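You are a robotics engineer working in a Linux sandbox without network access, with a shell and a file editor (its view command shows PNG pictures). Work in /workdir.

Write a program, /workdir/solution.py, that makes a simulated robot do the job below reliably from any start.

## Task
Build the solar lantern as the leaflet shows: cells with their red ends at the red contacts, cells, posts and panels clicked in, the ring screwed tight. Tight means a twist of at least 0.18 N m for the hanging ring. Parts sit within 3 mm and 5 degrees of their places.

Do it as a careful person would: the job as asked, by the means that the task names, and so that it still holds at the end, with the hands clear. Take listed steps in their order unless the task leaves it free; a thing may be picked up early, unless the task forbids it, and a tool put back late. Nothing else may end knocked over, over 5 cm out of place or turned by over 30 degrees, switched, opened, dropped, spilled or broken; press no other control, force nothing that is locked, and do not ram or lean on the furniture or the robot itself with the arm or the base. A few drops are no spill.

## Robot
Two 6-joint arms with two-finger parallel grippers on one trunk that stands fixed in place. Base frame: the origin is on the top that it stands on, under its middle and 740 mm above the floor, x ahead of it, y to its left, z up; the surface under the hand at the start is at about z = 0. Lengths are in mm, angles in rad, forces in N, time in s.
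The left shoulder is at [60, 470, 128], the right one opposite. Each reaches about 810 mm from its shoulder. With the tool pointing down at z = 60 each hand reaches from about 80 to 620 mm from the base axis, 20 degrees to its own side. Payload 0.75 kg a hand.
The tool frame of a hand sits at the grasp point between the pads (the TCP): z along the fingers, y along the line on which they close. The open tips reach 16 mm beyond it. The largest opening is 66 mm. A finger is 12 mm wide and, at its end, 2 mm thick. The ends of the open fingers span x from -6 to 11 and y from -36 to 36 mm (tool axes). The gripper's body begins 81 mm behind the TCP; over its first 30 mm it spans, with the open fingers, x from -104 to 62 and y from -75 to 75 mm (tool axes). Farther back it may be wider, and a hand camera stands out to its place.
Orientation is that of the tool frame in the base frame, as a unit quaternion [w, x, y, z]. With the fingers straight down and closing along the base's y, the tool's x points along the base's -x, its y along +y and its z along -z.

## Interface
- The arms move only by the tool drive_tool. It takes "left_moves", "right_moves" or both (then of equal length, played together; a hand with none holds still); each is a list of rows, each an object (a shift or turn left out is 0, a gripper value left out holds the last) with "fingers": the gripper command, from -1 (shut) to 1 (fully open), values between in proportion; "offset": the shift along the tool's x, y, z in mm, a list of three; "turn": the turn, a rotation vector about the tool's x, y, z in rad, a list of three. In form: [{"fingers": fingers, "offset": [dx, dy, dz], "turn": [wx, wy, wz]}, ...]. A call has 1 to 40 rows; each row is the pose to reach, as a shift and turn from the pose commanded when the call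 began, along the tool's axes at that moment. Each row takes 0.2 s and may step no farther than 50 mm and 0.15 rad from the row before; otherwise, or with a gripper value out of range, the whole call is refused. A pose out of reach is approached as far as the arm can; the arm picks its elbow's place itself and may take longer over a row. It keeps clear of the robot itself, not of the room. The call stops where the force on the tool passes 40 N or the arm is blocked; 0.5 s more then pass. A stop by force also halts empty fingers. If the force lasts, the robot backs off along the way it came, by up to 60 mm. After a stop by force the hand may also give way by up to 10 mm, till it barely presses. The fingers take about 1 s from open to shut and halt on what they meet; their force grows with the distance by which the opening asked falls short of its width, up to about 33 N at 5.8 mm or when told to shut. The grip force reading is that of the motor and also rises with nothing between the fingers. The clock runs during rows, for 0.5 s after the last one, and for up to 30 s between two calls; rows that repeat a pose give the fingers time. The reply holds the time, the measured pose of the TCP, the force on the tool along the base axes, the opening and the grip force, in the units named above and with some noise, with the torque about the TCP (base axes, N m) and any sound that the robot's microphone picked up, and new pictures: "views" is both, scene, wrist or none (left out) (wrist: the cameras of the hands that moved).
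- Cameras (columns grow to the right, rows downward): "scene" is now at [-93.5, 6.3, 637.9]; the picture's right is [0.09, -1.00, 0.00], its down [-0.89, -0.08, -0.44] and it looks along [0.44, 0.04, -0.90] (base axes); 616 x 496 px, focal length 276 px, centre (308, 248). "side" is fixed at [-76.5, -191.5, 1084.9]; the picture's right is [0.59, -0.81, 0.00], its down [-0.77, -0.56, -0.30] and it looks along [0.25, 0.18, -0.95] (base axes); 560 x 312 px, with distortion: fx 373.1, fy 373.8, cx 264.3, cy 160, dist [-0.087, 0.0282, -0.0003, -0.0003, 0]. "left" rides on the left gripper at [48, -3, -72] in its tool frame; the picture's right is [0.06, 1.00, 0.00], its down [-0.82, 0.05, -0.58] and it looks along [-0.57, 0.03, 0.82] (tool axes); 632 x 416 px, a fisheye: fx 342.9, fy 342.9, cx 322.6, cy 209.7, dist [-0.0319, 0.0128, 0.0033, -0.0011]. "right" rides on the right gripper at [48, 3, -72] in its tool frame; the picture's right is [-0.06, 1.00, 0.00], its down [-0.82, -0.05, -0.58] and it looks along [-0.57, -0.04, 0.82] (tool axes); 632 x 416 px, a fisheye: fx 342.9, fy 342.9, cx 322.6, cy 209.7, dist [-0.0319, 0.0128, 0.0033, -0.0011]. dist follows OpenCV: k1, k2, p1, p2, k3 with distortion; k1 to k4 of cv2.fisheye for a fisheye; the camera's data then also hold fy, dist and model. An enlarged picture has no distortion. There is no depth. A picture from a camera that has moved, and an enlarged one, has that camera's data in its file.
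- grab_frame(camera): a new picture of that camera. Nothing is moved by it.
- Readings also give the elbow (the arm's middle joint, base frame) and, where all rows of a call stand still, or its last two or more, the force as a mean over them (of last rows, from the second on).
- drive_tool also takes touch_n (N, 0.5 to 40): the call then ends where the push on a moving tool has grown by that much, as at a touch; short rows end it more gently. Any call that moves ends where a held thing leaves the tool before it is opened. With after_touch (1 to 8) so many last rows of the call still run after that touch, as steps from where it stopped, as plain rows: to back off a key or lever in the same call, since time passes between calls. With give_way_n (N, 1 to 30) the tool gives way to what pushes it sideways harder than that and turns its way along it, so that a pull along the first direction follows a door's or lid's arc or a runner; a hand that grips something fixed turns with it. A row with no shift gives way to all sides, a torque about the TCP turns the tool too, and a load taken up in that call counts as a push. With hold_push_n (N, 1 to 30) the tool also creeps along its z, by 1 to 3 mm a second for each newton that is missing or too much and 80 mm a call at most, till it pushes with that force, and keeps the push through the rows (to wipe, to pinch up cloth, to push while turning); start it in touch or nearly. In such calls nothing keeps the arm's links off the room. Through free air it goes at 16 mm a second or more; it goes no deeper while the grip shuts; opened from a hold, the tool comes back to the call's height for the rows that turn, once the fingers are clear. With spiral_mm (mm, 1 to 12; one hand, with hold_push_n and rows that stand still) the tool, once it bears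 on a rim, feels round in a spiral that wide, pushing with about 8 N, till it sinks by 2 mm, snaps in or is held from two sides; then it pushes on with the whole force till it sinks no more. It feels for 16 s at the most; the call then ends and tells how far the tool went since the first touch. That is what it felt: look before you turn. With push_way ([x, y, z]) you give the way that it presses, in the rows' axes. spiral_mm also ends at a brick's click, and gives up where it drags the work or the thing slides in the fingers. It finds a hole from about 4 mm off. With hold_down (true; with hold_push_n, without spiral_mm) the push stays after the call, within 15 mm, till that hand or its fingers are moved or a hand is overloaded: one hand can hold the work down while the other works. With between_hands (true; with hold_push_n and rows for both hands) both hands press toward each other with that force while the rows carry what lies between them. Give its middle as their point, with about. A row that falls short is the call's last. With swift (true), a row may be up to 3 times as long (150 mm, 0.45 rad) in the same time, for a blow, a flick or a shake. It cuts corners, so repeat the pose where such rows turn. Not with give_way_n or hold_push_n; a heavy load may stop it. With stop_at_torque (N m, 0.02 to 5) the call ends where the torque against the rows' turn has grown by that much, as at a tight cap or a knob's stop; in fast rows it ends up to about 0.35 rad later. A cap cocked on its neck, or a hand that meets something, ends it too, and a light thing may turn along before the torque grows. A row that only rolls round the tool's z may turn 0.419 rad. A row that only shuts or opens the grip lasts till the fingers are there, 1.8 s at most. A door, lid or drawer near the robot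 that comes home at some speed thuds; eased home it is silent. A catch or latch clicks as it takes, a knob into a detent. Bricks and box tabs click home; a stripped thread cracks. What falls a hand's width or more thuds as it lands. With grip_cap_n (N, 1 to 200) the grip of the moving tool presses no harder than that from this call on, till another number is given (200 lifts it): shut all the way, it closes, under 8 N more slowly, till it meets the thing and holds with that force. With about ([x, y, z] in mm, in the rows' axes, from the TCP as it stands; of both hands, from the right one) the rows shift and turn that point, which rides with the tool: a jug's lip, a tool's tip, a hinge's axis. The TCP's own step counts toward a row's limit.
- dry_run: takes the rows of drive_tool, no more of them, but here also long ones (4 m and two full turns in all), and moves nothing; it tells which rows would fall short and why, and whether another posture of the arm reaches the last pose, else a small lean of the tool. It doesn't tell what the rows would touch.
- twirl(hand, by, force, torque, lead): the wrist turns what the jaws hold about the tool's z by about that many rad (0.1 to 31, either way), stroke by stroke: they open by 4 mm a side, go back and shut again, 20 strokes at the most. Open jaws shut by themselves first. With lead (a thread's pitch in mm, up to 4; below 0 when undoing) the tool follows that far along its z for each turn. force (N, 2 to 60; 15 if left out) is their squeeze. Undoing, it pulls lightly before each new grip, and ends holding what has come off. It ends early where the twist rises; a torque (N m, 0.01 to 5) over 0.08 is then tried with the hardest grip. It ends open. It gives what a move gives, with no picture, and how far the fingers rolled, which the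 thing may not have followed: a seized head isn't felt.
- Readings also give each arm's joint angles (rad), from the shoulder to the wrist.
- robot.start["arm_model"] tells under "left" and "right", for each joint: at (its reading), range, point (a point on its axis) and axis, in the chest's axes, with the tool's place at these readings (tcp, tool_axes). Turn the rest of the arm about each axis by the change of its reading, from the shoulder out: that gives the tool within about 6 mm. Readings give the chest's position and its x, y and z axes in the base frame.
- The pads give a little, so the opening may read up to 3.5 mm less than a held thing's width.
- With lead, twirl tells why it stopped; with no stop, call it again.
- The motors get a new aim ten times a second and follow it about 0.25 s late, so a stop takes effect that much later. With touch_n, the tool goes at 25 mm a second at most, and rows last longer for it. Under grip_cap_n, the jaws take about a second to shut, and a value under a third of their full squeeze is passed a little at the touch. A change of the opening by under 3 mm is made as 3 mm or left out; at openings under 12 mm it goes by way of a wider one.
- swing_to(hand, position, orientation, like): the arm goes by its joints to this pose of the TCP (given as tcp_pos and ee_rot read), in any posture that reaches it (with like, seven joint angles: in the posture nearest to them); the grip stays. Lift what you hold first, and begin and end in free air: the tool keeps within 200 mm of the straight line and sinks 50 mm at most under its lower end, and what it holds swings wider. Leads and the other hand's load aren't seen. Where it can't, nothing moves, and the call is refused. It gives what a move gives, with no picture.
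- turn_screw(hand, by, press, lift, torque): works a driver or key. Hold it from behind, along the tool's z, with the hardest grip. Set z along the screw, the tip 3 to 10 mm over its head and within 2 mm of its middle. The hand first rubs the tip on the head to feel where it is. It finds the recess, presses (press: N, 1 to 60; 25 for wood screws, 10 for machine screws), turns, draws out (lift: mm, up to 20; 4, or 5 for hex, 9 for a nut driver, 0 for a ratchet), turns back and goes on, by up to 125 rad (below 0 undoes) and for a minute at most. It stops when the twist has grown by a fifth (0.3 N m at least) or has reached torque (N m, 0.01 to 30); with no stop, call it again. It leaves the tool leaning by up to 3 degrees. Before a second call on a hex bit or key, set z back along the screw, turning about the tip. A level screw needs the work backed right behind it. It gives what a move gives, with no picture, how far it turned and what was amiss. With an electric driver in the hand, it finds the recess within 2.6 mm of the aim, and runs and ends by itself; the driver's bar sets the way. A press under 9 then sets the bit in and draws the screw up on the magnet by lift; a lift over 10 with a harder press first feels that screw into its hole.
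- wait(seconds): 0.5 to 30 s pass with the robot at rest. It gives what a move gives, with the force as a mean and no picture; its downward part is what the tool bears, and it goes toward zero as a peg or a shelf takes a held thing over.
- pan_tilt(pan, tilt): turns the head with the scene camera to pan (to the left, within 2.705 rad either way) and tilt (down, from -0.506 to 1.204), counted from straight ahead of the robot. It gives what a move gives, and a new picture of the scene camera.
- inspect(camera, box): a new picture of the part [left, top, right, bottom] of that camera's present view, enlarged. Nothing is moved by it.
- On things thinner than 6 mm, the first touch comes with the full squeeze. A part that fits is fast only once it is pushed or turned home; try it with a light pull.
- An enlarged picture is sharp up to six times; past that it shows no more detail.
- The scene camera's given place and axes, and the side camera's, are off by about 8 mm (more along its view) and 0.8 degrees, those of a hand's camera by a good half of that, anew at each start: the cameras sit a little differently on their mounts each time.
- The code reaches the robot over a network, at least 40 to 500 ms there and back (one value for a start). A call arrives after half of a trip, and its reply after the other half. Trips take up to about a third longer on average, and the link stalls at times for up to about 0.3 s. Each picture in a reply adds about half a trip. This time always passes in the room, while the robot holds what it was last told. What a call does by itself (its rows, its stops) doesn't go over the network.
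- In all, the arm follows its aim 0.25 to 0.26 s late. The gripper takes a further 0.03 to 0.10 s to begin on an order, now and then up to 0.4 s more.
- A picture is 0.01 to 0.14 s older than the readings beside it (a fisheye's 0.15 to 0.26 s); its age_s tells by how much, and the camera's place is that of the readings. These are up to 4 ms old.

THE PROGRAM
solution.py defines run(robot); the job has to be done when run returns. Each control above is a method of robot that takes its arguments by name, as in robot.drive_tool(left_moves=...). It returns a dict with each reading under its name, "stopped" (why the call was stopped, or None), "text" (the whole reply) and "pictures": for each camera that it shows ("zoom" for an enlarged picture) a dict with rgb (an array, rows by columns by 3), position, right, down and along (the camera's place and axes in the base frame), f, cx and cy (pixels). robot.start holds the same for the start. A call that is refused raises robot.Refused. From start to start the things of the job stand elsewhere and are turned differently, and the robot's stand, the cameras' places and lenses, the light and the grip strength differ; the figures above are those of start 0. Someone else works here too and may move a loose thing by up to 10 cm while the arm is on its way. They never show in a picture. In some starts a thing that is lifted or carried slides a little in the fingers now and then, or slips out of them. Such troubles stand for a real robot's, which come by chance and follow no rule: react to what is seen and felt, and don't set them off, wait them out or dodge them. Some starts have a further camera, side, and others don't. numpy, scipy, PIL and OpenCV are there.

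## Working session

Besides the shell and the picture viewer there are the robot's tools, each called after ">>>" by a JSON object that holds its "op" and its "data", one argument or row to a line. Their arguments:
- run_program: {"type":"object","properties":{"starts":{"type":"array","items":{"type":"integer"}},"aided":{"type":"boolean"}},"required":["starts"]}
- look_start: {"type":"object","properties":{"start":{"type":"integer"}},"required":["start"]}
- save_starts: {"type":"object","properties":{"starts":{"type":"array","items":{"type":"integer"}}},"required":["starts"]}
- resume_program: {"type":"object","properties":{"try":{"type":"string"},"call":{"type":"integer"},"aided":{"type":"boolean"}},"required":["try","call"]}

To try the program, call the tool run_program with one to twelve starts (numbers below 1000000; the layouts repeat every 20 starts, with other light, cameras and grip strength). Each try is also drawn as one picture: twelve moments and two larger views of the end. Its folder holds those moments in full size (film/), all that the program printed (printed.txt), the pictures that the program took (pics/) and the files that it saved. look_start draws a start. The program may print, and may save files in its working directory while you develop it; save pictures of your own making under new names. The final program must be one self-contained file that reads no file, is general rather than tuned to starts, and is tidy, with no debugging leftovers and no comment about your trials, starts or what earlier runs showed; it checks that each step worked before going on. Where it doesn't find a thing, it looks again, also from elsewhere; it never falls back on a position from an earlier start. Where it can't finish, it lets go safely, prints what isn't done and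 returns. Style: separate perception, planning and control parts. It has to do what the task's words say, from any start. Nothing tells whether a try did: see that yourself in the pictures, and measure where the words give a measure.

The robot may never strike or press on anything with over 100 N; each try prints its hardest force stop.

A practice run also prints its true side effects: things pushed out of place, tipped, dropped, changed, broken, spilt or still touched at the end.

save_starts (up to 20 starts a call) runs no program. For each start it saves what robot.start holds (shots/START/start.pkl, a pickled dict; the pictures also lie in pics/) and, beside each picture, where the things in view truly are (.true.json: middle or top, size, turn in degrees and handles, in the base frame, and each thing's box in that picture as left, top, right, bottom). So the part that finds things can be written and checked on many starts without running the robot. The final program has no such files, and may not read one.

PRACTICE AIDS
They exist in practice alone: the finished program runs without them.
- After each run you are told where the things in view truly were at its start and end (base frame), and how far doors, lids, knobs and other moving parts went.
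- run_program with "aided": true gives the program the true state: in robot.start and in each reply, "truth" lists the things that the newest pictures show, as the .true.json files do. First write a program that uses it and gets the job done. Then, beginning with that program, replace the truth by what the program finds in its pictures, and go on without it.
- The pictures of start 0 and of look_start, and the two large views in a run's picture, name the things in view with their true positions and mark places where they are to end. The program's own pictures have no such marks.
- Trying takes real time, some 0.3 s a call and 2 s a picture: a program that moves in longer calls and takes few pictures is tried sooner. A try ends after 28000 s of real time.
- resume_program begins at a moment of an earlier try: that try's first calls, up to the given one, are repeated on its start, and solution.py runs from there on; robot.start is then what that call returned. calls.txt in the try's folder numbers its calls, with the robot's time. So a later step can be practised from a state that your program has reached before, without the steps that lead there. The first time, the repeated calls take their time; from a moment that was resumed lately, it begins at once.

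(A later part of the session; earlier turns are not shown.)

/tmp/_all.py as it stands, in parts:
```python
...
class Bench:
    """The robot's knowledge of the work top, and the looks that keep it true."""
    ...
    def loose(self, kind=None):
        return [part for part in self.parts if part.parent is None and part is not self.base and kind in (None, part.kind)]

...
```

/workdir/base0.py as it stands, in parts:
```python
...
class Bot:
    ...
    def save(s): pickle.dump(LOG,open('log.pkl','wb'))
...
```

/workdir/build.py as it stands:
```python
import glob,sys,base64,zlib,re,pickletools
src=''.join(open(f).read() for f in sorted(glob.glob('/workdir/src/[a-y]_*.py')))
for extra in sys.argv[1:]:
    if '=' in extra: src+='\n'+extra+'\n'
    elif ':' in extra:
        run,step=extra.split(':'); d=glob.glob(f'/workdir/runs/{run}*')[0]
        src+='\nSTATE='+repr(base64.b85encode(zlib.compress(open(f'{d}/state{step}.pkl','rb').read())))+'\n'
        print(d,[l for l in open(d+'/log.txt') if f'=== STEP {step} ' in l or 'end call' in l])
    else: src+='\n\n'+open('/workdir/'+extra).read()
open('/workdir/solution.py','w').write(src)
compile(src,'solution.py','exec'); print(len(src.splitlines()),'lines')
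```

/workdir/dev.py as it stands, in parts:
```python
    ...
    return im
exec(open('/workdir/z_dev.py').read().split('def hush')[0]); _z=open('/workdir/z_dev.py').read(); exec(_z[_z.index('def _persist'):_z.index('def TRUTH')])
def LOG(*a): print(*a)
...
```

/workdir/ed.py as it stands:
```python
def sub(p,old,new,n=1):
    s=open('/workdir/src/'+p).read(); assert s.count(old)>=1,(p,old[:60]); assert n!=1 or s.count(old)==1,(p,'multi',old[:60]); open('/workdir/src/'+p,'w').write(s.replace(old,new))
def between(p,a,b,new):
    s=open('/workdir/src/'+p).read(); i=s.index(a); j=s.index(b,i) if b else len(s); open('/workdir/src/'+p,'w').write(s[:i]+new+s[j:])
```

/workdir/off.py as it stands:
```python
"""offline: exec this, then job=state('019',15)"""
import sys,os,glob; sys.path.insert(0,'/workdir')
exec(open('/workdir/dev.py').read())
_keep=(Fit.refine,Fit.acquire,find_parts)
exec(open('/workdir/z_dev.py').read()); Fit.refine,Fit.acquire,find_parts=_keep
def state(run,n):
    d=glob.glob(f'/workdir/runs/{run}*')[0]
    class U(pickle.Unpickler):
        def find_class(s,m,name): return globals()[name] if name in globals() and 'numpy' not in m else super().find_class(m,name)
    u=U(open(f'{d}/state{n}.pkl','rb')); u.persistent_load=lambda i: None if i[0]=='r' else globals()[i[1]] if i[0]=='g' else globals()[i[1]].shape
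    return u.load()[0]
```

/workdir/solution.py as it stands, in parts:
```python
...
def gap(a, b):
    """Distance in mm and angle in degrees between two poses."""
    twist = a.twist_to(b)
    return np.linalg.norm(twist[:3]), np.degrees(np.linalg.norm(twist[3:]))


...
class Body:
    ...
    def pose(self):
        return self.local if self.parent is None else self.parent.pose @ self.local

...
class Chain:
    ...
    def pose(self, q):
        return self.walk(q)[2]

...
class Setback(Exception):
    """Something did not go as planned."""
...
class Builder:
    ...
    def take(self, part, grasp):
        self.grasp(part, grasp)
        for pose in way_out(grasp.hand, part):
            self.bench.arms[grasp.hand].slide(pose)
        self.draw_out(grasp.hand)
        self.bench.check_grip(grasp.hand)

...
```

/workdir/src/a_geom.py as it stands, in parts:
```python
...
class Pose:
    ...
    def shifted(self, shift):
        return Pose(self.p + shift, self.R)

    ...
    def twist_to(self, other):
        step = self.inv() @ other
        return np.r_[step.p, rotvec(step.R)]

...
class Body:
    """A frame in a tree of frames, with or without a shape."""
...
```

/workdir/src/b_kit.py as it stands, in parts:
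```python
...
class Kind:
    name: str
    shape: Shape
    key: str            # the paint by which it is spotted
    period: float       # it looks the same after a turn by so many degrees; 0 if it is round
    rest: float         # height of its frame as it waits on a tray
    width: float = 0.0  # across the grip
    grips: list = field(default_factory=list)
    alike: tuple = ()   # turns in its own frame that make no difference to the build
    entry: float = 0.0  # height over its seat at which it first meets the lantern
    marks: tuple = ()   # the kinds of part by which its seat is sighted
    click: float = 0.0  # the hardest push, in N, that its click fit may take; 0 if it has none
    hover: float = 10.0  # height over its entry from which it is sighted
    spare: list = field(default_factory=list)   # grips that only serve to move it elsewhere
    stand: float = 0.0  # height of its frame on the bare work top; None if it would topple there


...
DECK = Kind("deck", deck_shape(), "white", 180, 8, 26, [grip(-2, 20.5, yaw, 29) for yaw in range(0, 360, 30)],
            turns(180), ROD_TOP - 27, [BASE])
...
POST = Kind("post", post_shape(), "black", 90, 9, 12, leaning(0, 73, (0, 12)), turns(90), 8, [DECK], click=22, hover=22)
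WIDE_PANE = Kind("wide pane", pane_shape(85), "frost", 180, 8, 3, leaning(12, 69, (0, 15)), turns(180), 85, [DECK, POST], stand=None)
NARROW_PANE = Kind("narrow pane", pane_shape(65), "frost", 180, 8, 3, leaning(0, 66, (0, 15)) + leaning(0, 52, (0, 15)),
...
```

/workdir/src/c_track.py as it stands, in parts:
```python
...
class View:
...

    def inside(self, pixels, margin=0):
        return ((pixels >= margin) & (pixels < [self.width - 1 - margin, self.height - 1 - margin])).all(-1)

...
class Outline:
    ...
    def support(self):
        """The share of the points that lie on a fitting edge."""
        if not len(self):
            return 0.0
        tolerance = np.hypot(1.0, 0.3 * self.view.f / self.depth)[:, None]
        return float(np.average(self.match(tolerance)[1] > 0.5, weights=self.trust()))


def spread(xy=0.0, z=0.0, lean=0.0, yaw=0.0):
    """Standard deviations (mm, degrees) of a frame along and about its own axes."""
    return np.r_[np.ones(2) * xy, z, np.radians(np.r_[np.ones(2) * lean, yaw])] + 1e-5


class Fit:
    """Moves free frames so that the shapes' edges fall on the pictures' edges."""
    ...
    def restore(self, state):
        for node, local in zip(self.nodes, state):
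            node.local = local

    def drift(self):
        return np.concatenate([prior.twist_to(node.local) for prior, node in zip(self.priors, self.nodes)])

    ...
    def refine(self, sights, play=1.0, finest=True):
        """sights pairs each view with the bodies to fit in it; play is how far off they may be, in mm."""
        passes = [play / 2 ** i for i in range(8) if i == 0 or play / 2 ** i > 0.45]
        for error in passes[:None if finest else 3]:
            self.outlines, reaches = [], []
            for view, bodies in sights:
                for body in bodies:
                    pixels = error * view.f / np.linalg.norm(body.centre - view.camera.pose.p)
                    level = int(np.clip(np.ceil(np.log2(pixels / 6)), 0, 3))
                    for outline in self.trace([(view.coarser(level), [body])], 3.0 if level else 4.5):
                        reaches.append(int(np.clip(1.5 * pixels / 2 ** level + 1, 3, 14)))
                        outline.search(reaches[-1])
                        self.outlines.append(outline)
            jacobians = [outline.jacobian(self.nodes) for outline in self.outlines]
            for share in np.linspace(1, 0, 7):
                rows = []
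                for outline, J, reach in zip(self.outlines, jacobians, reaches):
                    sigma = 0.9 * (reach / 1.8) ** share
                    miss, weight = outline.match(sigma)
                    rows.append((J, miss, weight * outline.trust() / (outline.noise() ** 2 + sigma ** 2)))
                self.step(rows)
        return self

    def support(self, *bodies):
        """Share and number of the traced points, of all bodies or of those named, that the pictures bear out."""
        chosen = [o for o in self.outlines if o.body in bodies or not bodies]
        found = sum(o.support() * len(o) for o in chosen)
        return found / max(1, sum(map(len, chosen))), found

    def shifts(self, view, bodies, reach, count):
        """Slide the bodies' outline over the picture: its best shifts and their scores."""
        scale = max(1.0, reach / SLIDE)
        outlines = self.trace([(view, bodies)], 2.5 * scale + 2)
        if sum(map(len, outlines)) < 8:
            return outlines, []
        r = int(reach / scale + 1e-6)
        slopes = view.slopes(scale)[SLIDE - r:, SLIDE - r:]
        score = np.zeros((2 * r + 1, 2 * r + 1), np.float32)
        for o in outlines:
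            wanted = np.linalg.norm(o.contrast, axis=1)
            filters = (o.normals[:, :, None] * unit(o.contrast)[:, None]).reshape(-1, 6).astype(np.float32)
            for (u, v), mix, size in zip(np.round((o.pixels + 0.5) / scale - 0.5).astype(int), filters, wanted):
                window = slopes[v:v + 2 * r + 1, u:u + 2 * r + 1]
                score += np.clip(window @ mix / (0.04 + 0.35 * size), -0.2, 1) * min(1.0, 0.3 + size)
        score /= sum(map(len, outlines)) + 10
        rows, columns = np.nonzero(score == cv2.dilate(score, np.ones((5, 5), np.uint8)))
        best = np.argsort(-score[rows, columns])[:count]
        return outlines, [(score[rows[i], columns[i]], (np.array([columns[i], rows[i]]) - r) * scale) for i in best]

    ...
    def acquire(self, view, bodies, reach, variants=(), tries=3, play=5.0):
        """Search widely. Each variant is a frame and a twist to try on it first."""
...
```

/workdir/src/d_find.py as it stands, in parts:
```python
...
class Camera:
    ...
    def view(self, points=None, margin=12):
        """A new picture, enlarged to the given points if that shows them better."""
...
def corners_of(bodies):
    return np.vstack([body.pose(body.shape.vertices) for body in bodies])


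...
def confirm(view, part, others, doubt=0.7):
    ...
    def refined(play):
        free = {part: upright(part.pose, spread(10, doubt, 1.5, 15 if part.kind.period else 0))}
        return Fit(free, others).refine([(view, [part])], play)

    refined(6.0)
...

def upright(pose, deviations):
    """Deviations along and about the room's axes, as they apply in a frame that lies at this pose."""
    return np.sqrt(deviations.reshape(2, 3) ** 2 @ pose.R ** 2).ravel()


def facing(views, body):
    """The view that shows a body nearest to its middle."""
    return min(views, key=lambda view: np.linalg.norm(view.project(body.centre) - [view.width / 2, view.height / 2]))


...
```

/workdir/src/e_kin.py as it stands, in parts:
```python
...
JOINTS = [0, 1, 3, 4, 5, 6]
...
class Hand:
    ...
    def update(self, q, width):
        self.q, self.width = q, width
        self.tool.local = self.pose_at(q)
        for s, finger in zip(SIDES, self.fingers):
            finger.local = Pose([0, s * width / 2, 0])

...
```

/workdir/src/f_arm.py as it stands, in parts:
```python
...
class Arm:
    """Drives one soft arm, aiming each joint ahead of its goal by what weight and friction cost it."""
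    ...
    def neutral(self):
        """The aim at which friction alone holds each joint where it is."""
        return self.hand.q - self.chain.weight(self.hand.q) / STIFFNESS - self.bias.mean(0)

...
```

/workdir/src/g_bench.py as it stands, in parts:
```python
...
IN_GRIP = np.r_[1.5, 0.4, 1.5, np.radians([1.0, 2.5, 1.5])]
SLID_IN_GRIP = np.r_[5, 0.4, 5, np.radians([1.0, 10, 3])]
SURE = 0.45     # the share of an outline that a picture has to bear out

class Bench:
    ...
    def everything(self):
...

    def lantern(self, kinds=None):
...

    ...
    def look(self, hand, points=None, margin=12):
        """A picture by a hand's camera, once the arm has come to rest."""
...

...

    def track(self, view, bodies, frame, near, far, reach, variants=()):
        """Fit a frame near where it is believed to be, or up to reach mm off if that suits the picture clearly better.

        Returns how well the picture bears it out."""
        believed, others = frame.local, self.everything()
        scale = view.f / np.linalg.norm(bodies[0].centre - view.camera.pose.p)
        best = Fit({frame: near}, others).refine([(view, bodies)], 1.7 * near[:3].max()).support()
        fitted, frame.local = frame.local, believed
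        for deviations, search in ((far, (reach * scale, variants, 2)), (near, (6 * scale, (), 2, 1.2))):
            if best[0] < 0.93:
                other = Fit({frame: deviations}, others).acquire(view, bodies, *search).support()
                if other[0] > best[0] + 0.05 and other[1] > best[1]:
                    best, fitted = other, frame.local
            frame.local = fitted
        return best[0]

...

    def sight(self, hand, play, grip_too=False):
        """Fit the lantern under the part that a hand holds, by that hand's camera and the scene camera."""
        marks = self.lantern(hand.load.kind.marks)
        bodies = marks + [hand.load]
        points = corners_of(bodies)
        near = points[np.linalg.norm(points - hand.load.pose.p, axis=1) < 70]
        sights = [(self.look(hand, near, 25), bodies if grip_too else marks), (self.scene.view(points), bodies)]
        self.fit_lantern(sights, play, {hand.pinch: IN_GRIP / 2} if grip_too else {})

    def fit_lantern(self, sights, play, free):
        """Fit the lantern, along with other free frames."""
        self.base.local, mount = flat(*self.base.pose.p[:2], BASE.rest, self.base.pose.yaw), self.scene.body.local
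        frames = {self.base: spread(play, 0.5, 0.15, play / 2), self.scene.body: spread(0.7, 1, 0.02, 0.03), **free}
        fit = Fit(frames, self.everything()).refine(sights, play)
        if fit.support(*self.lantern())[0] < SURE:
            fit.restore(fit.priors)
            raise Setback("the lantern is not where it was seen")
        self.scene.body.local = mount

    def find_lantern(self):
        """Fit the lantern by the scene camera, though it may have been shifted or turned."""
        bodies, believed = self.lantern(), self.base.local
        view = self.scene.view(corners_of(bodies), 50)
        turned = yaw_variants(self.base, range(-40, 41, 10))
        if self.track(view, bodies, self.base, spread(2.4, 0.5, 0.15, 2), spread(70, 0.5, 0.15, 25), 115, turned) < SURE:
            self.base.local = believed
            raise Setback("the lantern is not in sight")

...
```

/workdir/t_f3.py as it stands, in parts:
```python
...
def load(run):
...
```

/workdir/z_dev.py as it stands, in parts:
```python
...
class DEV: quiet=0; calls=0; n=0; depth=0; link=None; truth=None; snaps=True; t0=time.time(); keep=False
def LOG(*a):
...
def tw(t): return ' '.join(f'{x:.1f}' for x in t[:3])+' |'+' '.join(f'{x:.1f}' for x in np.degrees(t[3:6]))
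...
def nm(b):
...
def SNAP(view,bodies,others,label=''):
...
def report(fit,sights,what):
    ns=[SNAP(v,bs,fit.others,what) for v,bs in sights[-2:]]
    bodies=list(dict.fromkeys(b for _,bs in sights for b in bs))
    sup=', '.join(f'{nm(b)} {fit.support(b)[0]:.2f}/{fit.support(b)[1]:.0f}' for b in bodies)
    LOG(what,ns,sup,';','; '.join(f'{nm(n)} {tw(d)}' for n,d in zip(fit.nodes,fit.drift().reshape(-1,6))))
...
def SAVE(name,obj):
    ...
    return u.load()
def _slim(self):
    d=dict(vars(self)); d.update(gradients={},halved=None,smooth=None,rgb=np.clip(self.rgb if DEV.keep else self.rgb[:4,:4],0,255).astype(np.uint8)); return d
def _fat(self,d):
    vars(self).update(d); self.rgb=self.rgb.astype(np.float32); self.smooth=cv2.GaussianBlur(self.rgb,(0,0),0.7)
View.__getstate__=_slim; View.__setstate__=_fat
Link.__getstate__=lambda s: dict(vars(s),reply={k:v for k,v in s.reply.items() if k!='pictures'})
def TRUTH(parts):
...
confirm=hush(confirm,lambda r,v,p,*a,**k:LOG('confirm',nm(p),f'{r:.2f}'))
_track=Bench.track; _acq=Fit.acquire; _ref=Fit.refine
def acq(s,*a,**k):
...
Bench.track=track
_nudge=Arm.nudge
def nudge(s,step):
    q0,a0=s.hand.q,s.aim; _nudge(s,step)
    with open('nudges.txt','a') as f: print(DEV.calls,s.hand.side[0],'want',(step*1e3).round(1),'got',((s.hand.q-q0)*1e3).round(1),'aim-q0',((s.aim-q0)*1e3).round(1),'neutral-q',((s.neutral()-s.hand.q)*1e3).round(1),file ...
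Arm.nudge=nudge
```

```bash
cd /workdir && df -h /workdir | tail -1; du -sh runs; ls -la runs/030_start21/state9.pkl; python3 - <<'E'
from ed import *
between('g_bench.py','    def track(self','    def sight(self','''    def track(self, views, bodies, frame, near, far, reach, variants=()):
        """Fit a frame near where it is believed to be, or up to reach mm off if that suits the pictures clearly better.

        Returns how well the first picture bears it out."""
        searches = [(near, ())] + [(far, (view, bodies, reach * view.scale(bodies[0]), variants, 2)) for view in views]
        searches.append((near, (views[0], bodies, 6 * views[0].scale(bodies[0]), (), 2, 1.2)))
        best, share, found = -1.0, 0.0, frame.local
        for deviations, search in searches:
            fit = Fit({frame: deviations, self.scene.body: SCENE_PLAY}, self.everything())
            if search:
                fit.acquire(*search)
            fit.refine([(view, bodies) for view in views], 1.0 if search else 1.7 * near[:3].max())
            merit = sum(fit.merit(view) for view in views)
            if merit > best + 0.06 and not (search and fit.strain() > 3.5):
                best, share, found = merit, fit.support(view=views[0])[0], frame.local
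            fit.restore(fit.priors)
            if share > 0.93:
                break
        frame.local = found
        return share

    def watch(self, hand, part, margin):
        """Pictures of a part by a hand's camera and by the scene camera."""
        return [self.look(hand, corners_of([part]), margin), self.scene.view(corners_of([part]), 15)]

    def locate(self, hand, part):
        """Fit a part that the hand is about to take. Returns how far off it was."""
        believed = part.local
        near, far = standing(part, 2.4, 0.4, 4), standing(part, 12, 4, 12)
        if self.track(self.watch(hand, part, 35), [part], part, near, far, 20) < 0.55:
            part.local = believed
            raise Setback(f"the {part.kind.name} is not where it was seen")
        return gap(believed, part.local)[0]

    def check_grip(self, hand):
        """Fit the part in a hand."""
        believed = hand.pinch.local
        swings = [(hand.pinch, np.radians([0, 0, 0, 0, angle, 0])) for angle in (-14, -7, 7, 14)]
        if self.track(self.watch(hand, hand.load, 30), [hand.load], hand.pinch, IN_GRIP, SLID_IN_GRIP, 10, swings) < 0.35:
            hand.pinch.local = believed
            raise Setback(f"the {hand.load.kind.name} is not seen in the fingers")

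''')
sub('g_bench.py','self.scene.body: spread(0.7, 1, 0.02, 0.03), **free}','self.scene.body: SCENE_PLAY, **free}')
sub('g_bench.py','SURE = 0.45','SCENE_PLAY = spread(0.7, 1, 0.02, 0.03)     # how far the scene camera may disagree with a hand\'s\nSURE = 0.45')
sub('g_bench.py','fit.support(*self.lantern())[0]','fit.support(self.lantern())[0]')
sub('g_bench.py','if self.track(view, bodies, self.base','if self.track([view], bodies, self.base')
between('c_track.py','    def support(self, *bodies)','    def shifts(self','''    def support(self, bodies=None, view=None):
        """Share and number of the traced points that the pictures bear out; of some bodies or one view, if those are named."""
        chosen = [o for o in self.outlines if (bodies is None or o.body in bodies) and (view is None or o.view.camera is view.camera)]
        found = sum(o.support() * len(o) for o in chosen)
        return found / max(1, sum(map(len, chosen))), found

    def merit(self, view):
        """A view's support, marked down if it rests on few points."""
        share, count = self.support(view=view)
        return share * count / (count + 40)

    def strain(self):
        """The farthest drift of a free frame, in standard deviations."""
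        return np.abs(self.drift() * np.sqrt(self.stiffness)).max()

''')
sub('c_track.py','''    def inside(self, pixels''','''    def scale(self, body):
        """Pixels to the millimetre, at a body."""
        return self.f / np.linalg.norm(body.centre - self.camera.pose.p)

    def inside(self, pixels''')
sub('c_track.py','''                    pixels = error * view.f / np.linalg.norm(body.centre - view.camera.pose.p)
''','''                    pixels = error * view.scale(body)
''')
sub('d_find.py','''        free = {part: upright(part.pose, spread(10, doubt, 1.5, 15 if part.kind.period else 0))}
        return Fit(free, others).refine([(view, [part])], play)
''','''        return Fit({part: standing(part, 10, doubt, 15)}, others).refine([(view, [part])], play)
''')
between('d_find.py','def upright(','def facing(','''def standing(part, across, height, yaw):
    """How far a part that stands on something level may be from where it is believed to be."""
    return spread(across, height, 0.3, yaw * (part.kind.period > 0)) + np.radians([0, 0, 0, part.kind.wobble, 0, 0])


''')
sub('b_kit.py','''    stand: float = 0.0 ''','''    wobble: float = 0.0     # by how many degrees it may lean about its length as it waits
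    stand: float = 0.0 ''')
sub('b_kit.py','85, [DECK, POST], stand=None)','85, [DECK, POST], wobble=2, stand=None)',2)
E
grep -n "upright" src/*.py *.py | grep -v solution.py
```

```text
/dev/vda        252G  3.7G   78G   5% /
2.1G	runs
-rw-r--r-- 1 agent agent 341115 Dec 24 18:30 runs/030_start21/state9.pkl
```

```bash
cd /workdir && python3 - <<'E'
s=open('z_dev.py').read()
s=s.replace("{fit.support(b)[0]:.2f}/{fit.support(b)[1]:.0f}","{fit.support([b])[0]:.2f}/{fit.support([b])[1]:.0f}")
a=s.index("_track=Bench.track"); b=s.index("_nudge=Arm.nudge")
s=s[:a]+'''_track=Bench.track; _merit=Fit.merit
def merit(s,view):
    DEV.sups.append((s,s.support(view=view),s.drift()[:6])); return _merit(s,view)
DEV.sups=[]; Fit.merit=merit
def KEEP(name,bench,views,*a):
    os.makedirs('k',exist_ok=True)
    for v in views: v.keep=True
    SAVE(f'k/{DEV.calls:04d}_{name}.pkl',(bench,*a))
    for v in views: v.keep=False
def track(s,views,bodies,frame,*a,**k):
    KEEP('track_'+nm(bodies[0]).split()[-1],s,views,views,bodies,frame,*a)
    before=frame.local; DEV.sups=[]; DEV.quiet+=1
    try: r=_track(s,views,bodies,frame,*a,**k)
    finally: DEV.quiet-=1
    hs={}
    for f,c,d in DEV.sups: hs.setdefault(f,[]).append(f'{c[0]:.2f}/{c[1]:.0f}')
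    LOG('track',nm(bodies[0]),[SNAP(v,bodies,s.everything(),'track') for v in views],' | '.join(' '.join(h) for h in hs.values()),'WIDE' if r!=DEV.sups[0][1][0] else '','=>',tw(before.twist_to(frame.local)))
    return r
Bench.track=track
_fl=Bench.fit_lantern
def fit_lantern(s,sights,play,free):
    if free: KEEP('sight',s,[v for v,_ in sights],sights,play,free)
    return _fl(s,sights,play,free)
Bench.fit_lantern=fit_lantern
'''+s[b:]
a=s.index("def _slim"); b=s.index("View.__getstate__")
s=s[:a]+'''def _slim(self):
    rgb=np.clip(self.rgb if getattr(self,'keep',0) else self.rgb[:8,:8],0,255).astype(np.uint8); f=io.BytesIO(); Image.fromarray(rgb).save(f,'JPEG',quality=97,subsampling=0)
    return dict(vars(self),gradients={},halved=None,smooth=None,rgb=f.getvalue())
def _fat(self,d):
    vars(self).update(d); self.rgb=np.array(Image.open(io.BytesIO(self.rgb)) if isinstance(self.rgb,bytes) else self.rgb).astype(np.float32); self.smooth=cv2.GaussianBlur(self.rgb,(0,0),0.7)
'''+s[b:]
s=s.replace("""    q0,a0=s.hand.q,s.aim; _nudge(s,step)
""","""    q0,a0=s.hand.q,s.aim; raw=lambda:np.array(s.link.reply[s.hand.side+'_joint angles'])[JOINTS]; r0=raw(); _nudge(s,step)
""").replace("'neutral-q',((s.neutral()-s.hand.q)*1e3).round(1),file=f)","'neutral-q',((s.neutral()-s.hand.q)*1e3).round(1),'daim',((s.aim-a0)*1e3).round(1),'draw',((raw()-r0)*1e3).round(),file=f)")
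open('z_dev.py','w').write(s)
E
python3 build.py z_dev.py x_job.py STOP=13 030_start21:9
```

```text
/workdir/runs/030_start21 ['[509 857s] === STEP 9 call 509 real 574 setbacks 0\n', '[627 1005s] === STEP 9 call 627 real 659 setbacks 1\n', '[739 1137s] === STEP 9 call 739 real 739 setbacks 2\n', '[832 1249s] === STEP 9 call 832 real 816 setbacks 3\n', '[897 1326s] === STEP 9 call 897 real 871 setbacks 4\n', '[953 1391s] === STEP 9 call 953 real 920 setbacks 5\n', '[1012 1462s] === STEP 9 call 1012 real 972 setbacks 6\n', '[1102 1570s] === STEP 9 call 1102 real 1050 setbacks 7\n', '[1178 1676s] end call 1178 real 1113\n']
2372 lines
```

```bash
cd /workdir && cat t_f3.py; cat t_f2.py | head -50
```

```text
exec(open('/workdir/off.py').read())
def load(run):
    job=state(run,0); b=job.bench; d=glob.glob(f'runs/{run}*')[0]
    n=int([l for l in open(d+'/log.txt') if '=== STEP 0' in l][0].split('call')[1].split()[0])
    def pic(n):
        p=json.load(open(f'{d}/pics/{n:03d}_zoom.json')); p['rgb']=np.array(Image.open(f'{d}/pics/{n:03d}_zoom.png').convert('RGB'))*b.scene.gain; return View(p,b.scene.body)
    C=[l.split() for l in open(d+'/calls.txt')][:n]; k=sum(c[-1] in('inspect','grab_frame','pan_tilt') for c in C)
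    P=sorted(int(os.path.basename(f)[:3]) for f in glob.glob(d+'/pics/*.png') if not os.path.basename(f).startswith('000'))
    return b,[pic(i) for i in P[k-3:k]]
log=[]
_c=confirm
def confirm(view,part,others,*a):
    m=_c(view,part,others,*a); log.append((m,filling(view,part,others),part)); return m
ims=[]
for run in sys.argv[1:]:
    b,views=load(run); log.clear(); t=time.time()
    b.fixtures[2].shape=mast_shape()
    others=[x for x in b.everything() if not hasattr(x,'kind') or x.kind in (BASE,DECK,ROOF)]
    kinds=[k for k,_ in STEPS if k not in (DECK,ROOF)]
    F=find_parts(views,kinds,others); print(run,len(F),f'{time.time()-t:.0f}s')
    for k in dict.fromkeys(kinds):
        print('  ',k.name,' '.join(f"{'*' if p in F else ''}{m:.2f}/{f:.2f}({p.pose.p[0]:.0f},{p.pose.p[1]:.0f})" for m,f,p in sorted(log,key=lambda e:-e[0]) if p.kind is k and (m>0.25 or p in F))[:230])
    ims+=[draw(views[i],F,F+others) for i in (0,2)]
sheet(ims,cols=2)
exec(open('/workdir/dev.py').read())
class Builder: pass
_s=open('/tmp/_all.py').read()
job,calls=LOAD(open('runs/011_start3/state0.pkl','rb').read())
b=job.bench
def pic(n):
    d=json.load(open(f'runs/011_start3/pics/{n}_zoom.json')); d['rgb']=np.array(Image.open(f'runs/011_start3/pics/{n}_zoom.png').convert('RGB'))*b.scene.gain; return View(d,b.scene.body)
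v=pic(113); print(v.width,v.height,v.f)
others=[x for x in b.everything() if not hasattr(x,'kind') or x.kind in (BASE,DECK,ROOF)]
pl=sorted(sweep(v,POST,flat(0,0,9),others),key=lambda e:-e[0])
for s,p in pl[:25]: print(f'{s:.2f}',ps(p))
F=[]
for s,p in pl:
    P=Part(POST,p)
    if all(np.linalg.norm(P.centre-o.centre)>20 for o in F) and len(F)<8:
        F.append(P); m=confirm(v,P,others); print(ps(p),'->',ps(P.pose),round(m,2),round(filling(v,P,others),2))
sheet([draw(v,F,others+F)],cols=1)
```

```bash
cd /workdir && cat off.py; sed -i 's/^def load(run):/def load(run):/' t_f3.py; python3 t_f3.py 030_start21 030_start27 030_start28 030_start29 2>&1 | cut -c1-200
```

```text
"""offline: exec this, then job=state('019',15)"""
import sys,os,glob; sys.path.insert(0,'/workdir')
exec(open('/workdir/dev.py').read())
_keep=(Fit.refine,Fit.acquire,find_parts)
exec(open('/workdir/z_dev.py').read()); Fit.refine,Fit.acquire,find_parts=_keep
def state(run,n):
    d=glob.glob(f'/workdir/runs/{run}*')[0]
    class U(pickle.Unpickler):
        def find_class(s,m,name): return globals()[name] if name in globals() and 'numpy' not in m else super().find_class(m,name)
    u=U(open(f'{d}/state{n}.pkl','rb')); u.persistent_load=lambda i: None if i[0]=='r' else globals()[i[1]] if i[0]=='g' else globals()[i[1]].shape
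    return u.load()[0]
030_start21 3 25s
   cell 
   LED column 
   mirror cone 
   post 
   wide pane 0.56/0.68(98,-28) 0.52/0.65(84,-28) *0.51/0.70(99,-33) 0.51/0.70(99,-33) 0.51/0.70(99,-33) 0.51/0.70(99,-33) 0.47/0.40(140,190) 0.44/0.33(139,192) *0.43/0.47(304,329) 0.39/0.56(80,-31) 0.
   narrow pane 0.56/0.68(93,-27) *0.48/0.53(166,186) 0.48/0.53(166,186) 0.48/0.53(166,186) 0.48/0.41(161,197) 0.48/0.41(161,197) 0.48/0.41(161,197) 0.44/0.62(67,-29) 0.44/0.69(93,-27) 0.44/0.69(93,-27
   seal 
   ring 0.27/0.28(307,276) 0.27/0.28(307,276) 0.27/0.28(307,276) 0.27/0.28(307,276) 0.27/0.28(307,276) 0.27/0.28(307,276)
   solar panel 0.33/0.36(286,231) 0.33/0.36(286,231)
030_start27 16 12s
   cell *0.73/0.58(46,336) *0.72/0.58(50,226)
   LED column *0.66/0.48(250,-329)
   mirror cone *0.68/0.51(190,-328) 0.33/0.57(233,238) 0.26/0.44(-18,-150)
   post *0.67/0.50(131,210) *0.66/0.50(129,260) *0.65/0.55(125,359) *0.64/0.51(127,310)
   wide pane *0.89/0.85(271,347) *0.87/0.87(209,344) 0.65/0.76(275,246) 0.61/0.41(-9,-175) 0.60/0.66(213,244) 0.59/0.66(214,223) 0.55/0.45(-12,-148)
   narrow pane *0.93/0.87(213,233) *0.91/0.87(275,236) 0.82/0.86(211,335) 0.78/0.85(272,337) 0.78/0.88(209,354) 0.63/0.41(-10,-188) 0.58/0.39(-13,-156)
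   seal *0.86/0.73(126,-328)
   ring *0.78/0.67(70,-327) 0.41/0.44(139,215) 0.40/0.44(136,318) 0.38/0.42(134,370) 0.33/0.35(151,286)
   solar panel *0.94/0.89(18,-188) *0.90/0.81(17,-305) 0.50/0.59(17,-279) 0.48/0.60(13,-168) 0.48/0.59(18,-247) 0.47/0.60(17,-268) 0.35/0.25(162,-192) 0.35/0.27(162,-218)
030_start28 16 13s
   cell *0.74/0.60(64,337) *0.72/0.56(66,228)
   LED column *0.66/0.47(257,-331)
   mirror cone *0.65/0.53(197,-331)
   post *0.67/0.50(146,260) *0.66/0.49(148,211) *0.65/0.50(145,310) *0.65/0.52(144,360) 0.31/0.37(139,204)
   wide pane *0.91/0.90(228,344) *0.91/0.86(289,346) 0.65/0.77(291,245) 0.60/0.40(-4,-172) 0.60/0.63(231,244) 0.59/0.64(230,223) 0.53/0.42(-8,-153) 0.40/0.37(-4,-197)
   narrow pane *0.93/0.89(291,235) *0.91/0.86(230,233) 0.85/0.90(229,334) 0.81/0.86(289,336) 0.64/0.41(-4,-182) 0.58/0.46(20,286) 0.53/0.43(-7,-146)
   seal *0.80/0.72(132,-331)
   ring *0.75/0.65(77,-331) 0.48/0.45(155,268) 0.38/0.43(152,370) 0.38/0.45(154,320) 0.35/0.38(167,284) 0.34/0.42(155,381)
   solar panel *0.94/0.89(23,-193) *0.90/0.80(24,-309) 0.49/0.60(18,-173) 0.49/0.58(23,-283) 0.48/0.58(23,-273) 0.48/0.55(23,-259) 0.36/0.23(167,-195)
Traceback (most recent call last):
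  File "/workdir/t_f3.py", line 16, in <module>
    b,views=load(run); log.clear(); t=time.time()
            ~~~~^^^^^
  File "/workdir/t_f3.py", line 9, in load
    return b,[pic(i) for i in P[k-3:k]]
              ~~~^^^
  File "/workdir/t_f3.py", line 6, in pic
    p=json.load(open(f'{d}/pics/{n:03d}_zoom.json')); p['rgb']=np.array(Image.open(f'{d}/pics/{n:03d}_zoom.png').convert('RGB'))*b.scene.gain; return View(p,b.scene.body)
                ~~~~^^^^^^^^^^^^^^^^^^^^^^^^^^^^^^^
FileNotFoundError: [Errno 2] No such file or directory: 'runs/030_start29/pics/102_zoom.json'
```

```bash
cd /workdir && sed -i 's/int(os.path.basename(f)\[:3\])/int(os.path.basename(f).split("_")[0])/' t_f3.py && cat > t_tr.py <<'E'
exec(open('/workdir/t_f3.py').read().split('log=[]')[0])
os.makedirs('/tmp/w',exist_ok=True)
b,views=load('030_start27'); os.chdir('/tmp/w'); DEV.link=b.link
v2=copy.copy(views[2]); v2.camera=Body(local=v2.camera.pose)
for p in b.loose(WIDE_PANE)+b.loose(POST)[:1]:
    p.local=p.local.shifted([3,6,0]); t=time.time()
    print(b.track([v2,views[2]],[p],p,standing(p,2.4,.4,4),standing(p,12,4,12),20),time.time()-t)
E
python3 t_tr.py; cat /tmp/w/log.txt | tail -3; ls -la /tmp/w/k; python3 build.py z_dev.py x_job.py STOP=13
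```

```text
total 476
drwxr-xr-x 2 agent agent   4096 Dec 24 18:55 .
drwxr-xr-x 3 agent agent   4096 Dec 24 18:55 ..
-rw-r--r-- 1 agent agent 476133 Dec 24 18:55 0000_track_pane.pkl
2370 linesTraceback (most recent call last):
  File "/workdir/t_tr.py", line 7, in <module>
    print(b.track([v2,views[2]],[p],p,standing(p,2.4,.4,4),standing(p,12,4,12),20),time.time()-t)
          ~~~~~~~^^^^^^^^^^^^^^^^^^^^^^^^^^^^^^^^^^^^^^^^^^^^^^^^^^^^^^^^^^^^^^^^^
  File "<string>", line 131, in track
  File "/tmp/_all.py", line 1763, in track
    fit.acquire(*search)
    ~~~~~~~~~~~^^^^^^^^^
  File "/tmp/_all.py", line 758, in acquire
    outlines, peaks = self.shifts(view, bodies, reach, 2)
                      ~~~~~~~~~~~^^^^^^^^^^^^^^^^^^^^^^^^
  File "/tmp/_all.py", line 734, in shifts
    score += np.clip(window @ mix / (0.04 + 0.35 * size), -0.2, 1) * min(1.0, 0.3 + size)
ValueError: operands could not be broadcast together with shapes (43,43) (0,0) (43,43) 
cat: /tmp/w/log.txt: No such file or directory
```

```bash
cd /workdir && sed -i 's/^v2=copy.copy(views\[2\]);/views[2].keep=True; v2=copy.copy(views[2]);/' t_tr.py; python3 t_tr.py; cat /tmp/w/log.txt | tail -3
```

```text
0.9664144363486895 0.1860032081604004
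0.9483560493399585 0.07172322273254395
0.8768533562921664 0.36060667037963867
[0 164s] track wide pane [1, 2] 0.92/120 0.93/121 | 0.97/125 0.97/125 WIDE => 3.3 -1.4 -4.9 |-1.4 0.0 0.1
[0 164s] track wide pane [3, 4] 0.95/119 0.97/122  => 5.2 -3.2 -0.2 |-1.0 0.2 0.0
[0 164s] track post [5, 6] 0.88/90 0.89/90 | 0.90/92 0.90/92 | 0.93/84 0.93/84 | 0.92/89 0.92/86  => -2.8 -5.4 -0.1 |0.2 -0.1 0.5
```

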